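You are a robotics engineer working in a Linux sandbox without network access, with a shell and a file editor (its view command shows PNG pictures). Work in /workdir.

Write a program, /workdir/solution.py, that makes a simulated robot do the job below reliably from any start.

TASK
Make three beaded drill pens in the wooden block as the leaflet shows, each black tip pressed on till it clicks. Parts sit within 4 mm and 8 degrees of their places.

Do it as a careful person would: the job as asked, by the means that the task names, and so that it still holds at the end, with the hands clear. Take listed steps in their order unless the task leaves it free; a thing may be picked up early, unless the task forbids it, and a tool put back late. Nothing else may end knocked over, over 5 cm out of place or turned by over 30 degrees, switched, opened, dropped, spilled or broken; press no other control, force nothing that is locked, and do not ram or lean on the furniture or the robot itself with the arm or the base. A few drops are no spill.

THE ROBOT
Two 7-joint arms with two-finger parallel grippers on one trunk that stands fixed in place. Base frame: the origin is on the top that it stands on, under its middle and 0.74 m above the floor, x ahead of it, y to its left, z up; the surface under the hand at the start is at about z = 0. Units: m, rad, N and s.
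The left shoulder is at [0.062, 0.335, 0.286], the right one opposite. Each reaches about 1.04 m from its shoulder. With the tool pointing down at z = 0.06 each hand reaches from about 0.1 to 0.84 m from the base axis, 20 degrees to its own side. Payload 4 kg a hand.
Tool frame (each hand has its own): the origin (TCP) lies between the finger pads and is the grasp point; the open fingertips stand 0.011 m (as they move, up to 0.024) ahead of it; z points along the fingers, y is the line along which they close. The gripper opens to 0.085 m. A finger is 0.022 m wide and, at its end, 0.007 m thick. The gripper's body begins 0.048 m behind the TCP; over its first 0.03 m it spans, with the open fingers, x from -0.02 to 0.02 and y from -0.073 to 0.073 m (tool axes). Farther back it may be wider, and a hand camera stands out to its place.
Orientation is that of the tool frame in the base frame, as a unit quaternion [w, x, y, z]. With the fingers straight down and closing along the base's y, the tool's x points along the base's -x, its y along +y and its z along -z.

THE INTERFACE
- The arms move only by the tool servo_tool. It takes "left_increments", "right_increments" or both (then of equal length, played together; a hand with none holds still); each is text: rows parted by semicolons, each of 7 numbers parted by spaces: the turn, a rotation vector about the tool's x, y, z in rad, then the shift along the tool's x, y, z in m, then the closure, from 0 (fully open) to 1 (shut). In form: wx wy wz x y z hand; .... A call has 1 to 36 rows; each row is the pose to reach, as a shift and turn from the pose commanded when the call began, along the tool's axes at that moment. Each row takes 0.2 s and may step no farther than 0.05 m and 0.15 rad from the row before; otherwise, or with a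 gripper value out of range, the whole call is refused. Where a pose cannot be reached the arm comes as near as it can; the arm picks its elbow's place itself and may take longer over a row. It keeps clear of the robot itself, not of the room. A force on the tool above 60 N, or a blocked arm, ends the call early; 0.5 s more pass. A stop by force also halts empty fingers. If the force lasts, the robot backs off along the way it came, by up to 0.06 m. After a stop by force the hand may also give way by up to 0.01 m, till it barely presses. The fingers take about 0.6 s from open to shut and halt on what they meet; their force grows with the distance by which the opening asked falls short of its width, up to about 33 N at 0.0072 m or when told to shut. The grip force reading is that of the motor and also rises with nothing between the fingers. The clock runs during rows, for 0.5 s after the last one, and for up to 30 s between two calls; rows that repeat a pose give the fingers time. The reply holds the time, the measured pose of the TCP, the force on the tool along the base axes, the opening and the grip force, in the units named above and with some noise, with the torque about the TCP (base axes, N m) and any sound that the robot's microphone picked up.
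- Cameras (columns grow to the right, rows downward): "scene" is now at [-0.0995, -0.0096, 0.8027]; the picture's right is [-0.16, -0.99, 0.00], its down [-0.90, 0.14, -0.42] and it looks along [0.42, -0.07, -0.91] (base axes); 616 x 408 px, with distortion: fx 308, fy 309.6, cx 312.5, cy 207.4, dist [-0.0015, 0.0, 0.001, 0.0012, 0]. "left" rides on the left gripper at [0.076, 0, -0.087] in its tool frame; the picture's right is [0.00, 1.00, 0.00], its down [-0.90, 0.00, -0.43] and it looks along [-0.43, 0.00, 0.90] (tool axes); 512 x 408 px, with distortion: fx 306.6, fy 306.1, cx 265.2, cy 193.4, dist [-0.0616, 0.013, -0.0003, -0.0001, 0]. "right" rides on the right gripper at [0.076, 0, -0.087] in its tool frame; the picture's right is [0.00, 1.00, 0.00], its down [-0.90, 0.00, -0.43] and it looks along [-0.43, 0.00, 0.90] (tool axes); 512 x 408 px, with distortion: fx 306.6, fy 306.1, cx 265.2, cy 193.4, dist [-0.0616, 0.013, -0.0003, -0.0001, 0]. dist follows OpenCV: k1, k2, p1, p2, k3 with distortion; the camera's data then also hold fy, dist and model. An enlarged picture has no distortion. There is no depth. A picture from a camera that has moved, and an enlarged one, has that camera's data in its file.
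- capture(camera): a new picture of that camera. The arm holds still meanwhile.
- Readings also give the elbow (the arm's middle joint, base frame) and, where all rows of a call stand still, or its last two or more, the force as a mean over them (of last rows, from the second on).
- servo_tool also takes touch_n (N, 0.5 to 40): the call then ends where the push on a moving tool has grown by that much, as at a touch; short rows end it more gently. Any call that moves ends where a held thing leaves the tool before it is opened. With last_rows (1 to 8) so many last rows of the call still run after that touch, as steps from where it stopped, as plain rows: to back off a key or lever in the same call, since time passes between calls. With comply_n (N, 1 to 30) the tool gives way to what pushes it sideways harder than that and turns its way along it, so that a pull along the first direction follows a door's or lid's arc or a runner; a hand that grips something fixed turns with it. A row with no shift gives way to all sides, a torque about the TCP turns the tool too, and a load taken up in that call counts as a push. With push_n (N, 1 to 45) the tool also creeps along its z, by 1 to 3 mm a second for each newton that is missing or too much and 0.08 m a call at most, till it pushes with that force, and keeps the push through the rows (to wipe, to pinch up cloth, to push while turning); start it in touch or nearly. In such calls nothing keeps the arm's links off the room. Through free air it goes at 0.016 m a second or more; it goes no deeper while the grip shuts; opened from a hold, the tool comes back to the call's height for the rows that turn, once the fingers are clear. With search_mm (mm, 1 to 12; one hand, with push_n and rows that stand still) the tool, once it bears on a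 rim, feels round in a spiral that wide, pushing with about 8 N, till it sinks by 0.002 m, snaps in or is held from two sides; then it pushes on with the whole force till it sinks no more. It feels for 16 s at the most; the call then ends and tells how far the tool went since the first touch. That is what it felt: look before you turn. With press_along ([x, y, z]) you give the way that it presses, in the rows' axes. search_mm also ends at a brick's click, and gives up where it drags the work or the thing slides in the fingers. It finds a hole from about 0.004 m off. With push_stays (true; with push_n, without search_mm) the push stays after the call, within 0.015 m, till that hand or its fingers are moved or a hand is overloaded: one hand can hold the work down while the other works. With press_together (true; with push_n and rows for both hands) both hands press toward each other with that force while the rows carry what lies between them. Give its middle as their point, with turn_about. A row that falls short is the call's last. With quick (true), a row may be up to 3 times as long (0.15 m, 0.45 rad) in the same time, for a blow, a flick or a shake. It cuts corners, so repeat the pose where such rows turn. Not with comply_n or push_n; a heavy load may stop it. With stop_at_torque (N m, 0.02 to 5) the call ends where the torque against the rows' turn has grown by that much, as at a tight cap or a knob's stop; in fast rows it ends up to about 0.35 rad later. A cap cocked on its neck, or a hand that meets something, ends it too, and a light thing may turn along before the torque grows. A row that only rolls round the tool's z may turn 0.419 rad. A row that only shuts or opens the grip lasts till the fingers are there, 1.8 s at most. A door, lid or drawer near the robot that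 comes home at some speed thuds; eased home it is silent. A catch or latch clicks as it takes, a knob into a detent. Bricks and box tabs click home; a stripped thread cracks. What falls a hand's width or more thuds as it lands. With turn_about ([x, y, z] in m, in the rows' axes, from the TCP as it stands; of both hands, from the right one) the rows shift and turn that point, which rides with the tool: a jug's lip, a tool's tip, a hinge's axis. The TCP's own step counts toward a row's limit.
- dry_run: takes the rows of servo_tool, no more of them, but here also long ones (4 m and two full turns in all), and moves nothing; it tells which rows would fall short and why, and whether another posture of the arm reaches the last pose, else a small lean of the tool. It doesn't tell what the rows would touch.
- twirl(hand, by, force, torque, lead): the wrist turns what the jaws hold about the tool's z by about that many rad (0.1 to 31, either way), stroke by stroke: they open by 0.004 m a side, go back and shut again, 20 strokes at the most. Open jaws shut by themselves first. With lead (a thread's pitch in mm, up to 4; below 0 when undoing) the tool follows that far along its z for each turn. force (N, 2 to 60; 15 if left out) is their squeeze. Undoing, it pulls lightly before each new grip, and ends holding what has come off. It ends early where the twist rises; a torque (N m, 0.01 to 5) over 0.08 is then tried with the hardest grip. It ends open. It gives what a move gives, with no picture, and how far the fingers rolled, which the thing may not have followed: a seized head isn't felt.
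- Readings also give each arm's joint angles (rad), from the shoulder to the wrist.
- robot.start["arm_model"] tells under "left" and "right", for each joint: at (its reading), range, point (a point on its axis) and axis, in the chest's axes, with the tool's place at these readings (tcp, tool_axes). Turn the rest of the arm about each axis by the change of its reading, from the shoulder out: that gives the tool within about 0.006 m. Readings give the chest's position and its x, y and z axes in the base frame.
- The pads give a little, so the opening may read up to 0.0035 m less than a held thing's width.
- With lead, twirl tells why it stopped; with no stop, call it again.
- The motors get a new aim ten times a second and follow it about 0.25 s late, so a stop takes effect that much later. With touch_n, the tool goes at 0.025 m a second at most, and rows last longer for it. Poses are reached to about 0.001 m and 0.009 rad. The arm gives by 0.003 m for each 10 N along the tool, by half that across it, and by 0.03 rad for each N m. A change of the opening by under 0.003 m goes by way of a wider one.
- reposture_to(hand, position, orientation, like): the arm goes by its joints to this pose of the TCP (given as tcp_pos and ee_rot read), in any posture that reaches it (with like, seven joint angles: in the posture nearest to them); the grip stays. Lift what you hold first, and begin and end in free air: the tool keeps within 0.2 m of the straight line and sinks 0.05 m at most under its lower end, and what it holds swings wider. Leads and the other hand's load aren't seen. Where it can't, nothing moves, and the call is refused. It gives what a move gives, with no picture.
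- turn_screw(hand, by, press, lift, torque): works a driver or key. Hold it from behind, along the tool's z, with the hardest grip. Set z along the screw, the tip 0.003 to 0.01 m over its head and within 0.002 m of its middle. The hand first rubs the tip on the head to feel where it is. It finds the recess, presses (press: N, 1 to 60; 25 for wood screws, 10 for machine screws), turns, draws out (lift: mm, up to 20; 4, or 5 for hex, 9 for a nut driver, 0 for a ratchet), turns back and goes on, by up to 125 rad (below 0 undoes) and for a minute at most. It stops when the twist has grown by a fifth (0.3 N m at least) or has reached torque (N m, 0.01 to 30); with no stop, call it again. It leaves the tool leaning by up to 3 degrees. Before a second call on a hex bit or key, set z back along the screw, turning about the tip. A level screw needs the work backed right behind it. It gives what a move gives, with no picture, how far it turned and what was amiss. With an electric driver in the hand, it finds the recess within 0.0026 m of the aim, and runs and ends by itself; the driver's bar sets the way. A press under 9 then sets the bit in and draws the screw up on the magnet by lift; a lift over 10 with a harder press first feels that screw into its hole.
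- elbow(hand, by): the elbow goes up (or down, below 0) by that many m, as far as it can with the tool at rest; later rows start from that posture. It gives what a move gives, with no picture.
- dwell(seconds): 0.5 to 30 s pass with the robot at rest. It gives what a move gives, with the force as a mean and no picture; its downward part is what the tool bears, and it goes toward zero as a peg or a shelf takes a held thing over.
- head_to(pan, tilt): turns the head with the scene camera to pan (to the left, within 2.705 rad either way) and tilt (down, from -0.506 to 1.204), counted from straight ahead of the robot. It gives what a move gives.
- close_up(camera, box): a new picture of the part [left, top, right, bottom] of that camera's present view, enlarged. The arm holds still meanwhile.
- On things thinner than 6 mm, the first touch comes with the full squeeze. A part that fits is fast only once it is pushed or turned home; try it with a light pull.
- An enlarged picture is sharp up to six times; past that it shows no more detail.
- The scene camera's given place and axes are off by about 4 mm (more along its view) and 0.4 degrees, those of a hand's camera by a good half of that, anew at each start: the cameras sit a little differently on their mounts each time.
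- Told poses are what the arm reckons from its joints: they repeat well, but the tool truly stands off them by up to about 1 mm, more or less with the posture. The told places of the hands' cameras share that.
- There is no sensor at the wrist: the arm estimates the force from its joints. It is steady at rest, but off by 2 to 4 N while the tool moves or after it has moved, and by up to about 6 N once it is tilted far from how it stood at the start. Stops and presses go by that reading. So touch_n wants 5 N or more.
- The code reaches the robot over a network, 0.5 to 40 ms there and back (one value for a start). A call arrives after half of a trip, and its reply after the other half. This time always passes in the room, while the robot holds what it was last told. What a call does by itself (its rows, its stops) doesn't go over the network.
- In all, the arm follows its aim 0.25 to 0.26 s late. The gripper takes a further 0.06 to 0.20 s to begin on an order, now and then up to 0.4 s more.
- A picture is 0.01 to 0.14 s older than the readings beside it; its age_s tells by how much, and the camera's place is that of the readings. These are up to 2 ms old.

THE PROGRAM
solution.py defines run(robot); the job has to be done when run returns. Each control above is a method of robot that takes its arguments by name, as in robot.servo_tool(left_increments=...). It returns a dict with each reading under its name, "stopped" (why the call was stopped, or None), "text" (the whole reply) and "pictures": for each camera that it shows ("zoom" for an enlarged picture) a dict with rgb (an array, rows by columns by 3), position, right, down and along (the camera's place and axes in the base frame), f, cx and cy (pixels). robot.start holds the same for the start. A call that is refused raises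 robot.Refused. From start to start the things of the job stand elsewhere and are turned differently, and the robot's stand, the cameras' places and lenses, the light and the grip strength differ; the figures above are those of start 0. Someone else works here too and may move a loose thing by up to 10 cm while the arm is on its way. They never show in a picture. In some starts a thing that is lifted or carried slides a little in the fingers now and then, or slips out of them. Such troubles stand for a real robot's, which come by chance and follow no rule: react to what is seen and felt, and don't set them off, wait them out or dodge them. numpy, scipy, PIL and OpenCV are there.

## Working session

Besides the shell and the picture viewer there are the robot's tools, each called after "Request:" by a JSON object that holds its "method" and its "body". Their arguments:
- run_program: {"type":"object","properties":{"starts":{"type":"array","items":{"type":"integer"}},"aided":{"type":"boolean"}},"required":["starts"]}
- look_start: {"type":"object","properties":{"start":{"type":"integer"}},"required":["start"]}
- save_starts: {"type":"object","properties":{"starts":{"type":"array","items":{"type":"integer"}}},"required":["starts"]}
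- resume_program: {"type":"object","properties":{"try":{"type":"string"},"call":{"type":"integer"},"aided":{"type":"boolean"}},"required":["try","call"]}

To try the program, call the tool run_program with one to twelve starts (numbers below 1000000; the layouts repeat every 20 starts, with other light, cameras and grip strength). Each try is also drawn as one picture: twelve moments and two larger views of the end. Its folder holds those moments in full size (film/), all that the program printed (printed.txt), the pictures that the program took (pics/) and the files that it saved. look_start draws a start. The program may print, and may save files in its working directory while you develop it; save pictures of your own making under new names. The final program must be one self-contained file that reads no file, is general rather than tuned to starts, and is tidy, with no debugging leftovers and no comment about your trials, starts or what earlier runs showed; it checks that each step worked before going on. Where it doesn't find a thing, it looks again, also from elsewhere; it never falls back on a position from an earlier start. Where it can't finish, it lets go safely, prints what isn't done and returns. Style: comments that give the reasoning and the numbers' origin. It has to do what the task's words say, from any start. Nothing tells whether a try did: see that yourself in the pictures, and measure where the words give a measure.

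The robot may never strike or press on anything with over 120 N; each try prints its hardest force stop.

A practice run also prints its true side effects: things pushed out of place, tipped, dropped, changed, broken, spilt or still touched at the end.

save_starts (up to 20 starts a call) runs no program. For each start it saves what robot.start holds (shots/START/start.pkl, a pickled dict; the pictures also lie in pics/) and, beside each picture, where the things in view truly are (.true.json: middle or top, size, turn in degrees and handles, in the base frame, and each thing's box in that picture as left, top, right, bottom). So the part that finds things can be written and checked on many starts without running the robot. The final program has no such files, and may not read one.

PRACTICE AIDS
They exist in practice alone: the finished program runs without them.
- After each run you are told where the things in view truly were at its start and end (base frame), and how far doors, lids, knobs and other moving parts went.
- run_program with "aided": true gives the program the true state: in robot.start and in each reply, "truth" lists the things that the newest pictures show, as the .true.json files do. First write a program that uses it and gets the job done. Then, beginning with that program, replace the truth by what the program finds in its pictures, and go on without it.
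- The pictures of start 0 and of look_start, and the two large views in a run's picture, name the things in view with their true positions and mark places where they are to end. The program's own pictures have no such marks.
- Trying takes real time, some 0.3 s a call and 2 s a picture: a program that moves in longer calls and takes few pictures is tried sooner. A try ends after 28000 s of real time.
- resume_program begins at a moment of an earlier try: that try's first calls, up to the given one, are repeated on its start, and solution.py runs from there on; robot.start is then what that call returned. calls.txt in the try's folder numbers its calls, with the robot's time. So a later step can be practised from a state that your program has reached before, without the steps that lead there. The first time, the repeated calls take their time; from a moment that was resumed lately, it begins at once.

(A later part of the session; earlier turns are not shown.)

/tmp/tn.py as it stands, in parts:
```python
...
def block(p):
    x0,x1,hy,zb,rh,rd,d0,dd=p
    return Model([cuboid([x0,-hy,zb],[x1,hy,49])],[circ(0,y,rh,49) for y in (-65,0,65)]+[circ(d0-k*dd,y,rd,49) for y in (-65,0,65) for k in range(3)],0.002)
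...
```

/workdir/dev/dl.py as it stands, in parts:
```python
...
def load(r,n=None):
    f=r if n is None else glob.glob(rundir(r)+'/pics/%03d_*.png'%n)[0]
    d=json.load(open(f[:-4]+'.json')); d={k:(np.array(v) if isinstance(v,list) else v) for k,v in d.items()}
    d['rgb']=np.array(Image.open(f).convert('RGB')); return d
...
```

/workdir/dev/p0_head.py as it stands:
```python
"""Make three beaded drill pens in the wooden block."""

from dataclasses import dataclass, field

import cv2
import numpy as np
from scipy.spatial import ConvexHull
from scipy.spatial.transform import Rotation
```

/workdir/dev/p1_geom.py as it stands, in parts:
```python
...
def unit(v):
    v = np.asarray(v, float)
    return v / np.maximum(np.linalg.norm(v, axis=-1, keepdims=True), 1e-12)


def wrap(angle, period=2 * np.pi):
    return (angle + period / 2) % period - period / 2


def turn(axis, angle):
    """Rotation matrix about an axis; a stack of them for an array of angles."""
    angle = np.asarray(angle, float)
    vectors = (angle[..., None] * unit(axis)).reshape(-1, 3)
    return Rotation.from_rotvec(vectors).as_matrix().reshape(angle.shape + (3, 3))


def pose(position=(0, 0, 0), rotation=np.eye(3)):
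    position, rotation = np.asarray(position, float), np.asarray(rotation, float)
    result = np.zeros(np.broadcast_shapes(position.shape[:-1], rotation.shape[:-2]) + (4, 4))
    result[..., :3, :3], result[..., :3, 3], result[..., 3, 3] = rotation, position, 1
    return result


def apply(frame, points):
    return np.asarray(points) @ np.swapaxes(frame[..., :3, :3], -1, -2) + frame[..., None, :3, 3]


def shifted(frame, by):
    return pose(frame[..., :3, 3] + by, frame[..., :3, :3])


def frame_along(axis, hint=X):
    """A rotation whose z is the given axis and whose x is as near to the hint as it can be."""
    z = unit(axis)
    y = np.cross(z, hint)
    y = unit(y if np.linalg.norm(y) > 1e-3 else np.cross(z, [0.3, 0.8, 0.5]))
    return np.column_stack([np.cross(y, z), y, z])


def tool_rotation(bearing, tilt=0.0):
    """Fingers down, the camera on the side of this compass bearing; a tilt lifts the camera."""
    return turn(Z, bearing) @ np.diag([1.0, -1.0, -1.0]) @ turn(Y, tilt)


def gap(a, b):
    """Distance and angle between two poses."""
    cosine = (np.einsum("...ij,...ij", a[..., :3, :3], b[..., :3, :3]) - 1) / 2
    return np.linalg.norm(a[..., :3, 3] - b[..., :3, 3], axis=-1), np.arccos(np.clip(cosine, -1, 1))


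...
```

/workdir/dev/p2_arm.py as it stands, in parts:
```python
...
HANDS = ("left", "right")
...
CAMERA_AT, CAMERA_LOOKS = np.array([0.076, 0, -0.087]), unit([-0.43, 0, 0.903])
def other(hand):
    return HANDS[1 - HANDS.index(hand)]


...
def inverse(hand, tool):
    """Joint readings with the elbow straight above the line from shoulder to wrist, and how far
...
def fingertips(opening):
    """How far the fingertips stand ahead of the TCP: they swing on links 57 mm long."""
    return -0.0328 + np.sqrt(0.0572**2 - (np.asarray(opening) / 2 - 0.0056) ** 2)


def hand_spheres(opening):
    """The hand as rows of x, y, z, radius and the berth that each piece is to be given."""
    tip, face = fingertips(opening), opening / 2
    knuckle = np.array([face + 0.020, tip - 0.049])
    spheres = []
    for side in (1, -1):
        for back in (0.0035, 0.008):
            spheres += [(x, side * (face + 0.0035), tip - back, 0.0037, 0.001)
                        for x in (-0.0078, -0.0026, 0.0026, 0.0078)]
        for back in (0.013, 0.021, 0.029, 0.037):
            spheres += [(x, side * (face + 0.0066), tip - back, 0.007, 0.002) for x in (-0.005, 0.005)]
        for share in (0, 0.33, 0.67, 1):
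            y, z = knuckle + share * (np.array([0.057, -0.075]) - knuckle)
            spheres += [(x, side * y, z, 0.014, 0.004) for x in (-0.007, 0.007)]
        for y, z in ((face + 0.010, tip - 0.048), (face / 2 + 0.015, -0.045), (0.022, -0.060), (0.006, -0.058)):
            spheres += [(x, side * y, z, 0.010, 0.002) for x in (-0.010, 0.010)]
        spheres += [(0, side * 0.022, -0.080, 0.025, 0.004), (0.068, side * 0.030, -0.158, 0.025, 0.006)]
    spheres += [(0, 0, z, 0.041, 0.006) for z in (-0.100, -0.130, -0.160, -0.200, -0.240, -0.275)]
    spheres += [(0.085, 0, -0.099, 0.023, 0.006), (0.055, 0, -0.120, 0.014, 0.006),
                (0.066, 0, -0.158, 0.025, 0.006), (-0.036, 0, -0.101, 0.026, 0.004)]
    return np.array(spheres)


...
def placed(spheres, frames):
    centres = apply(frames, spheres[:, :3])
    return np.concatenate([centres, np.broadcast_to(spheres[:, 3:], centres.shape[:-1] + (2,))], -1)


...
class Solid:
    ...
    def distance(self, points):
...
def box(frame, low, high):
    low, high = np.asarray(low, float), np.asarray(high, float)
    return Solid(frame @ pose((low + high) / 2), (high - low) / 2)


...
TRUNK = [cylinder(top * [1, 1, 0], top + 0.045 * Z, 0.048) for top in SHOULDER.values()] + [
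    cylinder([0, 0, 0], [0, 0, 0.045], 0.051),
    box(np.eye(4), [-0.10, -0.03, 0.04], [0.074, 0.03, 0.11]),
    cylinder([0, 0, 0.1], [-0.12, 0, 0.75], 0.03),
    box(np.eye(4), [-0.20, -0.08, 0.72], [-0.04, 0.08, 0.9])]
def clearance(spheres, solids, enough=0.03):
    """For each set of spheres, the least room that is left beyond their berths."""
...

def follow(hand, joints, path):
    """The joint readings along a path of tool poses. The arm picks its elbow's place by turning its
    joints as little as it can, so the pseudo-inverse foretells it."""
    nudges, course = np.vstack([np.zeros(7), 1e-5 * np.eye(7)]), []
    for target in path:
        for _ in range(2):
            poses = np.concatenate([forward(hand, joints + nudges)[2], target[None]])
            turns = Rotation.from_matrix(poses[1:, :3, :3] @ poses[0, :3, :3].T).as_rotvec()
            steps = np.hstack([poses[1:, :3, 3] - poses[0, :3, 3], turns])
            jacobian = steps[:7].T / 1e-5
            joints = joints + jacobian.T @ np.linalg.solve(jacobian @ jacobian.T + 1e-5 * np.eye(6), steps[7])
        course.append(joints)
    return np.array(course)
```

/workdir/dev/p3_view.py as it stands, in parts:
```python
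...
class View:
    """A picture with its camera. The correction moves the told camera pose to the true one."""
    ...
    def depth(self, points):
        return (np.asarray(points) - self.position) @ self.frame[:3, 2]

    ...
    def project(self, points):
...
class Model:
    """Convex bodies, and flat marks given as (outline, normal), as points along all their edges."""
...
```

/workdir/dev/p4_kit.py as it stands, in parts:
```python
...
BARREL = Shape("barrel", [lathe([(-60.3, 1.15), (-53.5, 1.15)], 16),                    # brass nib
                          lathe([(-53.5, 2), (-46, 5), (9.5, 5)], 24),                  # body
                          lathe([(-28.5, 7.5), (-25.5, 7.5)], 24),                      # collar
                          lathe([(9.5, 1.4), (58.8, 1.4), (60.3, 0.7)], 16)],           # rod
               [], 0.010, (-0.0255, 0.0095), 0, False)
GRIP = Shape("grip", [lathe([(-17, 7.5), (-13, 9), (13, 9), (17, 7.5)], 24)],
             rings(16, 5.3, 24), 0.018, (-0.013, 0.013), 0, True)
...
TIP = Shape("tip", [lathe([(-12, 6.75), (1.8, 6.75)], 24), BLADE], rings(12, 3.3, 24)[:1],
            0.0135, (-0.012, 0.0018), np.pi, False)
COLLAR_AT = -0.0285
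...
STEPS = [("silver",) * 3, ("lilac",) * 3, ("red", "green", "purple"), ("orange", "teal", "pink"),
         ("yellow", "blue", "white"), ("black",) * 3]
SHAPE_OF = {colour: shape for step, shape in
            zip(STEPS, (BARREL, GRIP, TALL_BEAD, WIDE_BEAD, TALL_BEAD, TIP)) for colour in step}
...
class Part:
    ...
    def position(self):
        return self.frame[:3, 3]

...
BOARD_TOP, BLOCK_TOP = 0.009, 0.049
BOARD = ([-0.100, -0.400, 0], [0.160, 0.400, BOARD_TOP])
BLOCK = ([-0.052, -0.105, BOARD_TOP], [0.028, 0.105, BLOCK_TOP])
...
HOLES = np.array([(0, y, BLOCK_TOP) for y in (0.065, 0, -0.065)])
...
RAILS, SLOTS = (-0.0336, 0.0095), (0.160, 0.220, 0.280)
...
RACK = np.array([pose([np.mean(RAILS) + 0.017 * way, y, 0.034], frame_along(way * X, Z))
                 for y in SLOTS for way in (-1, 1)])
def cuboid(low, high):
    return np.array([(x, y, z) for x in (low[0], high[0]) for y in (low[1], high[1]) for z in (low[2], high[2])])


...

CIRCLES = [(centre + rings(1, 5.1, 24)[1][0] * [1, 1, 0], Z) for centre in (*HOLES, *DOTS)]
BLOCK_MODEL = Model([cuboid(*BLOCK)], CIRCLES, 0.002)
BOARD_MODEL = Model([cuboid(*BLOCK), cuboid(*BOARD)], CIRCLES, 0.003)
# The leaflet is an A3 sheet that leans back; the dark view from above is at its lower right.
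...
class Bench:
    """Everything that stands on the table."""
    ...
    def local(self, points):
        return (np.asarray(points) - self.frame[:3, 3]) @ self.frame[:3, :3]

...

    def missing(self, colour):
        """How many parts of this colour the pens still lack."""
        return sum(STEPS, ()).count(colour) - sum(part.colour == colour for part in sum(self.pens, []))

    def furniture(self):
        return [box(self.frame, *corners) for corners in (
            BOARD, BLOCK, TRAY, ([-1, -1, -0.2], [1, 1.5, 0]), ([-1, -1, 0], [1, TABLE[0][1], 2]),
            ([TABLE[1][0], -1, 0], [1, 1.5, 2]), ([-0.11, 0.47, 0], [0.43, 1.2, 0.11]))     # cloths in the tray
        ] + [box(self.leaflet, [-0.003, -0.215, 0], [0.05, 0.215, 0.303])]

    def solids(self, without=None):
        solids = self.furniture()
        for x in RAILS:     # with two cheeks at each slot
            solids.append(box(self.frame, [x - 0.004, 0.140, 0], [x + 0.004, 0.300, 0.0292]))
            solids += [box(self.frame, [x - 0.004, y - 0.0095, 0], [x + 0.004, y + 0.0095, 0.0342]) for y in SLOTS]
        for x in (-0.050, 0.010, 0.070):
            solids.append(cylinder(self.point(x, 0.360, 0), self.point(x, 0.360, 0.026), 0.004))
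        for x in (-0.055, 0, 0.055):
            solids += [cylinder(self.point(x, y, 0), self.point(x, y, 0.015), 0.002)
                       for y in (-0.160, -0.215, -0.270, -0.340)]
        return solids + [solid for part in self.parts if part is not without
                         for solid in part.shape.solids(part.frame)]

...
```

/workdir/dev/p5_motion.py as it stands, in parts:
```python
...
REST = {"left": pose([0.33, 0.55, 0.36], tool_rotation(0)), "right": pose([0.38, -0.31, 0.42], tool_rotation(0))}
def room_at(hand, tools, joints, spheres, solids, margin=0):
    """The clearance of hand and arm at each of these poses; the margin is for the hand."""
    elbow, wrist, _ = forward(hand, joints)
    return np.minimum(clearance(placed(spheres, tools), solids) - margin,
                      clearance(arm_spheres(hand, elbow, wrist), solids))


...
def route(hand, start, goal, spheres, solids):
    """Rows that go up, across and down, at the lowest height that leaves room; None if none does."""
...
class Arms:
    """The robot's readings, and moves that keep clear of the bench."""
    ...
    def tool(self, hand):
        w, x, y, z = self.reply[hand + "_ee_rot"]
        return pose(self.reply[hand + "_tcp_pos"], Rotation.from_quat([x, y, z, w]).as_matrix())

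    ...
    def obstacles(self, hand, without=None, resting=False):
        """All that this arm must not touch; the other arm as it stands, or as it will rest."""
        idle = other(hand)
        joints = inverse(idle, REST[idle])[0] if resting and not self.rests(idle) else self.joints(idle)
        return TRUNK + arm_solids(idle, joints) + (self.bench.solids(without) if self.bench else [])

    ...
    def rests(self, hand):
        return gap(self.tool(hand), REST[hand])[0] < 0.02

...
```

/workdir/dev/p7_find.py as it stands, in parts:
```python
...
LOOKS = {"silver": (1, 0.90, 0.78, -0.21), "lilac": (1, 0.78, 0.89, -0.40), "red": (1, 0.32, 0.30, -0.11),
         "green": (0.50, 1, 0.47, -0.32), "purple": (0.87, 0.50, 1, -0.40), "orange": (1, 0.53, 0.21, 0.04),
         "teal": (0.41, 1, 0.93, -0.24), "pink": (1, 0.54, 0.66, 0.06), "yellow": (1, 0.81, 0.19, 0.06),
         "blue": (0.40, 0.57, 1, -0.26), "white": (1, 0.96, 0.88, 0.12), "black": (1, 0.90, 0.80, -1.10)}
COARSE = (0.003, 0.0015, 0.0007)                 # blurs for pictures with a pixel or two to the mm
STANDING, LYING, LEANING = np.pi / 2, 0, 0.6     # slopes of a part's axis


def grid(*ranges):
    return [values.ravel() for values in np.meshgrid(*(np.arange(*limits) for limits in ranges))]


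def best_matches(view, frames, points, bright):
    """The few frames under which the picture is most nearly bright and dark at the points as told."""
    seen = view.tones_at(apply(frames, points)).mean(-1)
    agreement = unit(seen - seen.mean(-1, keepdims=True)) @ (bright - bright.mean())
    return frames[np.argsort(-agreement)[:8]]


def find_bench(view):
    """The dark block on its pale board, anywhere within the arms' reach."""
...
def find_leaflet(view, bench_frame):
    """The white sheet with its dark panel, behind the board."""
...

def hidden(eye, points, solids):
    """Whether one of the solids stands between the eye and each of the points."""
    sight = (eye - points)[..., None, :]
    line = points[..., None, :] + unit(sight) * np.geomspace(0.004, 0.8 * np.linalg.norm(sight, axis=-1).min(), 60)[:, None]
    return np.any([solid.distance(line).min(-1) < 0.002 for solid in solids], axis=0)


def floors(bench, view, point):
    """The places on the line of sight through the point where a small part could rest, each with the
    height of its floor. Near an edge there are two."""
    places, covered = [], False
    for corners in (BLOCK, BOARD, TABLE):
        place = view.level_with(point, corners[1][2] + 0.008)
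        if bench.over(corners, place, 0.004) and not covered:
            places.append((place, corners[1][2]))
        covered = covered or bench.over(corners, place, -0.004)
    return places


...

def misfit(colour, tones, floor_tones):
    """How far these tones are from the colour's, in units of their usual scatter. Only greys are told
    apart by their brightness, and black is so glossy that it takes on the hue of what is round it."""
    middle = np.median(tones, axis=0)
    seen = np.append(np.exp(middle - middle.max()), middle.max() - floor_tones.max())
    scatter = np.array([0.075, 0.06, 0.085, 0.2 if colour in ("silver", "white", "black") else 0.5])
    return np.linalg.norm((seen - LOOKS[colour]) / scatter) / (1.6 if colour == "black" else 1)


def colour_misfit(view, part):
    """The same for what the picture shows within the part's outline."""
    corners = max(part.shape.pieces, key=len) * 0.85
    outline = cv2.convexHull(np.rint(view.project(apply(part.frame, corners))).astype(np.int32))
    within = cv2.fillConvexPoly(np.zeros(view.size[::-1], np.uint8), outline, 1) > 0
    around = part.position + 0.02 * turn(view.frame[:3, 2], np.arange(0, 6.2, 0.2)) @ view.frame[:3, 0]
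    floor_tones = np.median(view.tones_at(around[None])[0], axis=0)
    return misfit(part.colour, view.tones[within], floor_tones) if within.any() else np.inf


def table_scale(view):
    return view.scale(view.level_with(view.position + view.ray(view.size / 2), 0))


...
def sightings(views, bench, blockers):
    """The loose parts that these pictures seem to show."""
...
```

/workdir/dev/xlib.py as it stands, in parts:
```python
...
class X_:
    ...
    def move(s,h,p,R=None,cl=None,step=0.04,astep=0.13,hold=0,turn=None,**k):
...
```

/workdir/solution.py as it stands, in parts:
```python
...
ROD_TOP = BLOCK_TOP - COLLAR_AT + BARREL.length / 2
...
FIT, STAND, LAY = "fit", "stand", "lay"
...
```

```bash
cd /workdir && python3 - <<'E'
s=open('dev/p7_find.py').read()
a=s.index('def misfit('); b=s.index('def colour_misfit(')
s=s[:a]+'''def misfit(colour, tones, floor_tones):
    """How far these tones are from the colour's, in units of their usual scatter. Gloss makes a strong
    colour paler or deeper and lends black the hue of its floor; only greys differ by brightness."""
    middle, look = np.median(tones, axis=0), np.array(LOOKS[colour])
    error = np.append(np.exp(middle - middle.max()), middle.max() - floor_tones.max()) - look
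    paler = np.append(1 - look[:3], 0)
    error -= 0.55 * paler * (error @ paler) / max(paler @ paler, 0.25)
    scatter = np.array([0.075, 0.06, 0.085, 0.2 if colour in ("silver", "white", "black") else 0.5])
    return np.linalg.norm(error / scatter) / (1.6 if colour == "black" else 1)


'''+s[b:]
s+='''

def in_plain_view(views, points, blockers):
    return np.any([view.inside(view.project(points), 0.02 * table_scale(view)) & (view.depth(points) > 0)
                   for view in views], axis=0) & ~hidden(views[0].position, points, blockers)


def notice(views, bench, blockers):
    """Bring the list of loose parts up to date with pictures from one place. Sure sightings are all
    kept, doubtful ones only while too few parts of their colour are known."""
    found = sightings(views, bench, blockers)
    for part in found:
        part.score -= 0.12 * sum(decoy.colour == part.colour and gap(decoy.frame, part.frame)[0] < 0.015
                                 for decoy in bench.decoys)
    found += [part for part in bench.loose
              if part.score >= MEASURED or not in_plain_view(views, part.position, blockers)]
    bench.loose = []
    for part in sorted(found, key=lambda part: -part.score):
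        lacking = sum(known.colour == part.colour for known in bench.loose) < bench.missing(part.colour)
        if (part.score > (0.27 if lacking else 0.42)
                and all(gap(part.frame, known.frame)[0] > 0.013 for known in bench.loose)):
            bench.loose.append(part)
'''
s=s.replace("STANDING, LYING, LEANING =","FINE = (0.003, 0.0015, 0.0007, 0.0004, 0.0002)   # and for enlarged ones with eight or so\nMEASURED = 1.0                                   # the score given to a part after a close look\nSTANDING, LYING, LEANING =")
s=s.replace('''    sight = (eye - points)[..., None, :]
    line = points[..., None, :] + unit(sight) * np.geomspace(0.004, 0.8 * np.linalg.norm(sight, axis=-1).min(), 60)[:, None]
''','''    sight = (eye - points)[..., None, :]
    along = np.geomspace(0.004, 0.8 * np.linalg.norm(sight, axis=-1).min(), 60)
    line = points[..., None, :] + unit(sight) * along[:, None]
''')
open('dev/p7_find.py','w').write(s)

s=open('dev/p2_arm.py').read()
s=s.replace("(0.066, 0, -0.158, 0.025, 0.006), (-0.036, 0, -0.101, 0.026, 0.004)]","(0.066, 0, -0.158, 0.025, 0.006), (-0.036, 0, -0.101, 0.026, 0.004), (0, 0, -0.058, 0.010, 0.002)]")
open('dev/p2_arm.py','w').write(s)

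s=open('dev/p4_kit.py').read()
s=s.replace('''    def missing(self, colour):''','''    def move(self, frame):
        """The board is loose, and the pens go with it."""
        for part in sum(self.pens, []):
            part.frame = frame @ np.linalg.inv(self.frame) @ part.frame
        self.frame = frame

    def seat(self, pen, shape):
        """The place of the next part on this pen, turned as the leaflet's view from above has it. The
        grip rests on the barrel's collar, the first bead on the top of its body."""
        if shape is BARREL:
            height = -COLLAR_AT
        elif shape is GRIP:
            height = 0.003 - shape.foot
        else:
            height = BODY_TOP - BLOCK_TOP + sum(part.shape.length for part in self.pens[pen][2:]) - shape.foot
        return self.frame @ pose(HOLES[pen] + height * Z)

    def missing(self, colour):''')
s=s.replace('''BOARD = ([''','''BODY_TOP, ROD_TOP = BLOCK_TOP - COLLAR_AT + np.array([0.0098, 0.0603])     # of a barrel in its hole
BOARD = ([''')
s=s.replace('''CIRCLES = [''','''RACK_BOXES = [([x - 0.004, 0.140, BOARD_TOP], [x + 0.004, 0.300, 0.0292]) for x in RAILS] + [
    ([x - 0.004, y - 0.0095, 0.0292], [x + 0.004, y + 0.0095, 0.0340]) for x in RAILS for y in SLOTS]     # cheeks
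CIRCLES = [''')
s=s.replace("BOARD_MODEL = Model([cuboid(*BLOCK), cuboid(*BOARD)], CIRCLES, 0.003)","BOARD_MODEL = Model([cuboid(*corners) for corners in (BLOCK, BOARD, *RACK_BOXES[:2])], CIRCLES, 0.003)")
a=s.index("        solids = self.furniture()\n"); b=s.index("        for x in (-0.050, 0.010")
s=s[:a]+"        solids = self.furniture() + [box(self.frame, *corners) for corners in RACK_BOXES]\n"+s[b:]
open('dev/p4_kit.py','w').write(s)
E
cat > dev/p6_plan.py <<'E'


# ------------------------------------------------------------------------------------------------
# Choosing a hand, a hold and a way to put the part down. Costs are in rough units of risk.
# ------------------------------------------------------------------------------------------------

FINGER_GAP = 0.0045     # between each open pad and the part; camera and arm together err by about 1 mm
STANDOFF = 0.045        # from this far back the camera sees the part well ahead of the fingertips


@dataclass
class Goal:
    """Poses to choose from for a held part: its seat on a pen, or spots to set it down for a better hold."""
    shape: Shape
    spots: np.ndarray
    pen: int = None

    def __post_init__(self):
        # Each spot stands for all the turns, and for both ends, that are as good.
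        step = self.shape.period if self.shape.period and self.pen is not None else np.radians(15)
        turns = pose(rotation=turn(Z, np.arange(0, 2 * np.pi - 1e-6, step)))
        if self.shape.reversible:
            turns = np.concatenate([turns, turns @ pose(rotation=turn(X, np.pi))])
        self.spots = (np.reshape(self.spots, (-1, 1, 4, 4)) @ turns).reshape(-1, 4, 4)

    @property
    def rise(self):
        """How far above the spot the part is brought first: high enough to see what it goes onto."""
        if self.pen is None:
            return 0.03
        top = BLOCK_TOP if self.shape is BARREL else ROD_TOP
        return top + 0.010 + self.shape.radius - self.shape.foot - self.spots[0, 2, 3]

    def tools(self, hold):
        """The tool poses that put a part there that is held in this way. At a pen the camera has to see
        the part from the side, so a tilt may lower the camera but hardly lift it."""
        tools = self.spots @ np.linalg.inv(hold)
        if self.pen is None:
            return tools[(tilt_of(tools) < np.radians(58)) & (np.abs(tools[:, 2, 1]) < 0.4)]
        limit = 61 if self.shape is BARREL else 20 if self.shape is TIP else 53
        return tools[(tilt_of(tools) < np.radians(limit)) & (tools[:, 2, 0] < 0.27)]


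@dataclass
class Plan:
    hand: str
    pick: np.ndarray        # the tool's pose when the fingers shut
    goal: Goal
    cost: float


def tilt_of(tools):
    return np.arccos(np.clip(-tools[..., 2, 2], -1, 1))


def standoff(tools, by=STANDOFF):
    return shifted(tools, -by * tools[..., :3, 2])


def within_pad(across, back):
    """How far inside a pad's rounded outline a point lies that is so far behind the fingertips."""
    beyond = np.stack([np.abs(across) - 0.0066, 0.0044 - back], -1)
    return 0.0044 - np.linalg.norm(np.maximum(beyond, 0), axis=-1) - np.minimum(beyond.max(-1), 0)


def holds(part):
    """Tool poses that take the part by its sides, with their costs and slants. The spin is that of the
    closing line about the part's axis, the slant that of the fingers against the axis."""
    shape = part.shape
    spins, slants = np.radians(grid((0, 360, 7.5), (-180, 180, 15 if part.upright else 5)))
    rotations = part.frame[:3, :3] @ tool_rotation(spins, slants)
    rolls = np.arcsin(np.abs(rotations[:, 2, 1]).clip(max=1))
    costs = 2 * rolls + (1.2 if shape is BARREL else 2) * tilt_of(rotations)
    if shape.kind == "bead":        # it would turn in the fingers till they have two flats
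        costs += 3 * np.abs(wrap(spins + np.pi / 2 - shape.period / 2, shape.period)) / shape.period
    keep = (tilt_of(rotations) < np.radians(56)) & (rolls < np.radians(38 if shape is BARREL else 23))
    rotations, slants, costs = rotations[keep], slants[keep], costs[keep]

    # Where the middle of the part's stretch lies on the pads, and how much of the stretch they then touch.
    across, back = (values[:, None] for values in grid((-0.009, 0.01, 0.0015), (-0.004, 0.011, 0.002)))
    length = np.ptp(shape.stretch)
    along = np.linspace(-0.5, 0.5, 15)[:, None, None] * length
    axis = part.axis @ rotations
    inside = within_pad(across + along * axis[:, 0], back - along * axis[:, 2])
    touched = np.clip(inside / 0.002, 0, 1).mean(0) * length / min(length, 0.014)
    costs = costs + 3 * np.maximum(1 - touched, 0) + 400 * np.maximum(0.006 - inside.max(0), 0) + 60 * np.abs(across)
    place, way = np.nonzero((touched > 0.5) & (inside.max(0) > 0.0025))
    on_pad = np.column_stack([across, 0 * across, fingertips(shape.width) - back])[place]
    middle = part.position + np.mean(shape.stretch) * part.axis
    tools = pose(middle - np.einsum("nij,nj->ni", rotations[way], on_pad), rotations[way])
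    return tools, costs[place, way], slants[way]


def pose_costs(hand, stages, solids):
    """The cost of each of many ways to work, given as stages of tool poses and the hand's spheres there;
    infinite where one is out of reach or touches something. Also the joints at the first stage."""
    solved = [inverse(hand, tools) for tools, _ in stages]
    spare = np.min([spare for _, spare in solved], axis=0)
    room = np.where(spare > 0, 0.004, -1.0)
    for (tools, spheres), (joints, _) in zip(stages, solved):
        alive = room > 0
        room[alive] = np.minimum(room[alive], room_at(hand, tools[alive], joints[alive], spheres, solids))
    return np.where(room > 0, 2.5 * (1 - room / 0.004) ** 2 + 4 * np.maximum(0.2 - spare, 0), np.inf), solved[0][0]


def pick_costs(hand, part, tools, solids, finger_gap):
    shut, opened = hand_spheres(part.shape.width), hand_spheres(part.shape.width + 2 * finger_gap)
    line_of_sight = np.linspace([0, 0, STANDOFF + 0.02], CAMERA_AT, 24)[2:-8]
    looking = np.vstack([opened, np.column_stack([line_of_sight, np.zeros((len(line_of_sight), 2))])])
    costs, joints = pose_costs(hand, [
        (tools, shut), (tools, opened), (standoff(tools, 0.012), opened), (standoff(tools, 0.026), opened),
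        (standoff(tools), looking), (shifted(tools, 0.04 * Z), shut)], solids)
    if part.shape is BARREL:        # the pads must shut on the body, beside the collar
        room = clearance(placed(shut[:32], tools), [part.shape.solids(part.frame)[2]], 0.002)
        costs += np.where(room > 0, 1 - room / 0.002, np.inf)
    return costs, joints


def place_costs(hand, goal, tools, solids, joints_before):
    shut, opened = hand_spheres(goal.shape.width), hand_spheres(goal.shape.width + 0.007)
    costs, joints = pose_costs(hand, [(tools, opened), (standoff(tools, 0.02), opened), (standoff(tools), opened)] + [
        (shifted(tools, share * goal.rise * Z), shut) for share in (0.2, 0.6, 1)], solids)
    return costs + 1.5 * tilt_of(tools) + 0.25 * np.abs(joints - joints_before).max(-1)


def best_plan(arms, part, goal, hands=HANDS, finger_gap=FINGER_GAP, inertia=0.25):
    """The cheapest hold that also lets the part be brought to its goal, or None. Holds are tried in the
    order of what they cost by themselves, so the search can stop soon after the first that works."""
    tools, own_costs, slants = holds(part)
    for slant, first in zip(*np.unique(slants, return_index=True)):
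        tilts = tilt_of(goal.tools(np.linalg.inv(tools[first]) @ part.frame))
        own_costs[slants == slant] += 1.5 * tilts.min() if len(tilts) else np.inf
    order = np.argsort(own_costs)[:np.isfinite(own_costs).sum()]
    solids = {hand: arms.obstacles(hand, part, resting=True) for hand in hands}
    best, failures, tried = None, Counter(), set()
    for start in range(0, len(order), 400):
        batch, options = order[start:start + 400], []
        if best and own_costs[batch[0]] > best.cost - 1.5:
            break
        for hand in hands:
            costs, joints = pick_costs(hand, part, tools[batch], solids[hand], finger_gap)
            costs += own_costs[batch] + inertia * np.abs(joints - inverse(hand, arms.tool(hand))[0]).max(-1)
            options += zip(costs + 0.4 * arms.rests(hand), [hand] * len(batch), batch, joints)
        for cost, hand, i, joints in sorted(options, key=lambda option: option[0]):
            if cost > (best.cost - 0.5 if best else 100):
                break
            if failures[hand, slants[i]] > 10 or (hand, slants[i], round(cost, 1)) in tried:
                continue
            tried.add((hand, slants[i], round(cost, 1)))
            hold = np.linalg.inv(tools[i]) @ part.frame
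            places = goal.tools(hold)
            costs = place_costs(hand, goal, places, solids[hand], joints)
            cost += costs.min() - 1.5 * tilt_of(places).min() if len(places) else np.inf
            if cost < (best.cost if best else 100) and (
                    route(hand, arms.tool(hand), standoff(tools[i]), hand_spheres(0.03), solids[hand])):
                best = Plan(hand, tools[i], goal, cost)
            else:
                failures[hand, slants[i]] += 1
    return best


def free_places(bench, part):
    """Places on the board to set a part down, the roomiest first, as long as they are near the block."""
    x, y = grid((-0.07, 0.135, 0.02), (-0.36, 0.37, 0.02))
    points = apply(bench.frame, np.column_stack([x, y, 0 * x + BOARD_TOP]))
    standing = [solid for solid in bench.solids(part) + TRUNK if solid.distance(points).max() > 0
                and not np.allclose(solid.half[2], BOARD_TOP / 2) and solid.frame[2, 3] > 0]
    room = np.min([solid.distance(points + 0.006 * Z) for solid in standing], axis=0)
    merit, places = np.minimum(room, 0.06) - 0.05 * np.linalg.norm(points[:, :2] - [0.38, 0], axis=-1), []
    for i in np.argsort(-merit):
        if room[i] > 0.025 and all(np.linalg.norm(points[i] - place) > 0.1 for place in places):
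            places.append(points[i])
    return places[:3]


def standing_spots(bench, part):
    return [pose(place - part.shape.foot * Z) for place in free_places(bench, part)] if part.shape is not BARREL else []


def lying_spots(bench, part):
    if part.shape is BARREL:
        return [way for way in bench.frame @ RACK
                if all(gap(way, known.frame)[0] > 0.045 for known in bench.loose if known is not part)]
    return [pose(place + part.shape.width / 2 * Z, turn(Z, bearing) @ frame_along(X, Z))
            for place in free_places(bench, part)[:2]
            for bearing in np.arange(0, np.pi if part.shape.reversible else 6.2, np.pi / 4)]


def onward_goals(bench, part, pen):
    """Where a part may go next if it can be tipped up on the way: onto its pen, or else to stand."""
    goals, spots = [Goal(part.shape, bench.seat(pen, part.shape), pen)], standing_spots(bench, part)
    return goals + [Goal(part.shape, spots)] if spots and not part.upright else goals


def plan_for(arms, part, pen, **options):
    """The plan that gets the part onto the pen with the fewest changes of hold, or None."""
    bench = arms.bench
    for goal in onward_goals(bench, part, pen):
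        plan = best_plan(arms, part, goal, **options)
        if plan:
            return plan
    if part.upright:
        spots = standing_spots(bench, part)
    else:       # it lies where the hand can't tilt: lay it where it can
        frame, rated = part.frame, []
        for part.frame in lying_spots(bench, part):
            plan = best_plan(arms, part, onward_goals(bench, part, pen)[-1])
            rated += [(plan.cost, part.frame)] if plan else []
        part.frame = frame
        spots = [spot for cost, spot in rated if cost < min(cost for cost, _ in rated) + 1]
    return best_plan(arms, part, Goal(part.shape, spots), **options) if spots else None


def viewpoints(arms, point, distance, hands=HANDS, unlike=None):
    """Hands and tool poses, the handiest first, that have the camera look at the point from this far;
    if a line of sight is given, then from a clearly different side."""
    rotations = tool_rotation(*grid((0, 6.2, np.pi / 12), (-0.45, 0.7, 0.225)))
    tools = pose(point - rotations @ (CAMERA_AT + distance * CAMERA_LOOKS), rotations)
    sights = rotations @ CAMERA_LOOKS
    tools = tools[(sights[:, 2] < -0.6) & (True if unlike is None else sights @ unlike < np.cos(0.42))]
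    options = []
    for hand in hands:
        solids = arms.obstacles(hand, resting=True)
        costs, joints = pose_costs(hand, [(tools, hand_spheres(0.03) + [0, 0, 0, 0, 0.008])], solids)
        costs += 2 * tilt_of(tools) + 0.4 * np.abs(joints - inverse(hand, arms.tool(hand))[0]).max(-1)
        free = np.flatnonzero(np.isfinite(costs))
        if len(free):
            beside = [solid for solid in solids if solid.distance(point) > 0.005]
            free = free[~hidden(apply(tools[free], [CAMERA_AT])[:, 0], point, beside)]
        options += [(costs[i] + 0.5 * arms.rests(hand), hand, tools[i]) for i in free]
    return [option[1:] for option in sorted(options, key=lambda option: option[0])]
E
python3 - <<'E'
s=open('/workdir/dev/p7_find.py').read()
a=s.index('def grid('); b=s.index('def best_matches(')
g=s[a:b]; s=s[:a]+s[b:]
a=s.index('def hidden('); b=s.index('def floors(')
h=s[a:b]; s=s[:a]+s[b:]
open('/workdir/dev/p7_find.py','w').write(s)
t=open('/workdir/dev/p1_geom.py').read(); t=t.replace('def turn(',g+'def turn('); open('/workdir/dev/p1_geom.py','w').write(t)
t=open('/workdir/dev/p2_arm.py').read(); t=t.replace('def follow(',h+'def follow('); open('/workdir/dev/p2_arm.py','w').write(t)
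t=open('/workdir/dev/p0_head.py').read(); t=t.replace('from dataclasses','import copy\nfrom collections import Counter\nfrom dataclasses'); open('/workdir/dev/p0_head.py','w').write(t)
E
cat > dev/off.py <<'E'
# offline stand-in for the robot, to exercise the planner on the true layouts
exec(open('/workdir/dev/lg.py').read())
class Fake:
    Refused=KeyError
    def __init__(s,n): s.start=pickle.load(open(f'/workdir/shots/{n}/start.pkl','rb'))
def setq(arms,h,T):
    r=dict(arms.reply); r[h+'_tcp_pos']=T[:3,3]; r[h+'_ee_rot']=Rotation.from_matrix(T[:3,:3]).as_quat()[[3,0,1,2]]; r[h+'_joint angles']=inverse(h,T)[0]; arms.reply=r
def truth_parts(things):
    out=[]
    for t in things:
        c=t['name'].split()[0]
        if c not in SHAPE_OF or 'tilt' not in t: continue
        if c=='silver': R=frame_along(-X,Z) if t['tilt']>45 else np.eye(3)
        elif t['tilt'] in (0,180): R=turn(Z,np.radians(t['yaw']+90*(c=='black')))
        else:
            a=np.radians(min(t['tilt'],180-t['tilt'])); R=frame_along(np.sin(a)*(Y if c=='lilac' and a<1.4 else X)+np.cos(a)*Z,Z)@turn(Z,SHAPE_OF[c].period/2)
        out.append(Part(c,pose(t['centre'],R)))
    return out
def world(n):
    things=json.load(open(f'/workdir/shots/{n}/pics/000_scene.true.json'))['things']
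    b=things[0]['centre']; F=pose([b[0]+0.029,b[1]-0.280,0])
    arms=Arms(Fake(n)); fb=find_bench(View(arms.reply['pictures']['scene'])); fl=find_leaflet(View(arms.reply['pictures']['scene']),fb.frame)
    if gap(fb.frame,F)[0]>0.012 or fl.score<0.4: print('!! bench',fb.score,(fb.frame-F)[:3,3],fl.score)
    arms.bench=Bench(F,F@np.linalg.inv(fb.frame)@fl.frame,truth_parts(things))
    for h in HANDS: setq(arms,h,REST[h])
    return arms
E
cat > /tmp/t.py <<'E'
exec(open('/workdir/dev/off.py').read())
for n in (map(int,sys.argv[1:]) if len(sys.argv)>1 else range(20)):
    arms=world(n); b=arms.bench; t0=time.time(); out=[]
    for step in STEPS:
        for pen in (0,1,2):
            c=step[pen]; sh=SHAPE_OF[c]; ps=[p for p in b.loose if p.colour==c]
            if ps:
                p=min(ps,key=lambda p:p.position[1])
                for k in range(3):
                    t1=time.time(); pl=plan_for(arms,p,pen); t1=time.time()-t1
                    if pl is None: out.append(f'NO {c} {(b.local(p.position)*1000).round()} {p.axis[2]:.1f} {t1:.0f}s'); break
                    h=pl.hand; setq(arms,other(h),REST[other(h)]); hold=np.linalg.inv(pl.pick)@p.frame; S=arms.obstacles(h,p)
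                    W=pl.goal.tools(hold); T=W[np.argmin(place_costs(h,pl.goal,W,S,inverse(h,pl.pick)[0]))]
                    ok=route(h,shifted(pl.pick,0.04*Z),shifted(T,pl.goal.rise*Z),np.vstack([hand_spheres(sh.width),sh.spheres(hold)]),S)
                    setq(arms,h,standoff(T))
                    if not route(h,standoff(T),REST[h],hand_spheres(0.03),S): out.append('NOREST')
                    if sh is BARREL or tilt_of(pl.pick)>0.01 or not ok or pl.cost>4 or pl.goal.pen is None:
                        m=apply(hold,[[0,0,np.mean(sh.stretch)]])[0]
                        out.append(f'{c[:3]} {h[0]} {pl.cost:.1f} t{np.degrees(tilt_of(pl.pick)):.0f}/{np.degrees(tilt_of(T)):.0f} ({m[0]*1000:.0f},{(fingertips(sh.width)-m[2])*1000:.0f})'+(' ->LAY' if pl.goal.pen is None else '')+('' if ok else ' NOROUTE')+(f' {t1:.0f}s' if t1>3 else ''))
                    if pl.goal.pen is not None: break
                    p.frame=T@hold
                b.loose.remove(p)
            b.pens[pen].append(Part(c,b.seat(pen,sh)))
    print(n,'%.0fs'%(time.time()-t0),'; '.join(out),flush=True)
E
export OMP_NUM_THREADS=1; (timeout 500 python3 /tmp/t.py 0 1 2 > /tmp/o1 2>&1 &) ; timeout 500 python3 /tmp/t.py 3 5 8; sleep 5; cat /tmp/o1
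```

```text
3 138s sil r 7.5 t30/60 (-6,4); sil r 6.9 t30/60 (-6,4) 4s; sil r 8.3 t36/55 (-8,4) 3s; lil r 1.2 t15/15 (0,2) 6s; lil r 1.4 t15/15 (0,2) 6s; lil r 2.1 t30/0 (-0,6) ->LAY 34s; lil r 5.3 t40/50 (-2,2); gre r 3.6 t15/15 (2,2) 10s; NO purple [-112.  -81.    8.] 0.0 56s; tea l 3.7 t15/15 (-6,4) 6s; pin r 3.5 t15/15 (6,4); whi l 4.1 t0/0 (-4,6)
5 87s sil r 7.4 t30/60 (-6,4); sil r 6.8 t30/60 (-6,4); sil r 9.5 t33/60 (-8,4); lil r 1.6 t15/15 (-0,4) 5s; lil r 1.4 t15/15 (0,2) 5s; lil r 1.6 t15/15 (0,2); red r 4.1 t30/30 (4,4) 10s; ora r 3.8 t15/15 (4,4); tea l 6.4 t10/50 (-8,4) 5s; yel r 2.8 t15/15 (4,4); NO blue [-102. -415.    8.] 0.0 46s
8 14s sil r 7.4 t30/60 (-6,4); sil r 6.8 t30/60 (-6,4); sil r 9.5 t33/60 (-8,4); lil r 6.4 t40/50 (-3,2); lil r 1.6 t15/15 (0,2); lil r 1.9 t15/15 (0,4); pur r 3.1 t15/15 (1,4); ora l 3.8 t15/15 (-5,2) 4s
0 41s sil r 7.4 t30/60 (-6,4); sil r 6.9 t30/60 (-6,4); sil r 9.5 t33/60 (-8,4); lil r 1.3 t15/15 (0,2) 3s; lil r 1.3 t15/15 (0,2) 7s; lil r 1.8 t15/15 (-0,2); pur l 3.1 t15/15 (1,4) NOROUTE; tea r 3.6 t15/15 (6,4) 12s
1 96s sil r 7.5 t30/60 (-6,4); sil r 6.9 t30/60 (-6,4); sil r 8.4 t36/55 (-7,4) 3s; lil r 1.2 t15/15 (0,2) 9s; lil r 1.4 t15/15 (-0,2) 6s; lil l 3.0 t42/0 (0,6) ->LAY 46s; lil l 7.8 t41/50 (0,-2); red l 3.1 t15/15 (2,4) 3s; pin l 4.1 t15/15 (6,4) 4s; yel l 3.1 t15/15 (-1,4); blu r 3.2 t15/15 (4,4); whi r 4.2 t30/30 (6,4) 11s
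2 79s sil r 5.6 t0/0 (-5,6) ->LAY 16s; sil r 8.3 t31/60 (-8,4); sil r 6.0 t15/0 (-5,6) ->LAY 20s; sil r 8.3 t31/60 (-8,4); sil r 6.1 t15/0 (-5,6) ->LAY 19s; sil r 8.2 t31/60 (-8,4); lil r 1.5 t15/15 (0,2) 5s; lil l 1.8 t15/15 (0,2); lil l 1.4 t15/15 (0,2); pin r 2.9 t15/15 (6,4); bla l 4.3 t15/15 (6,2) 6s
```

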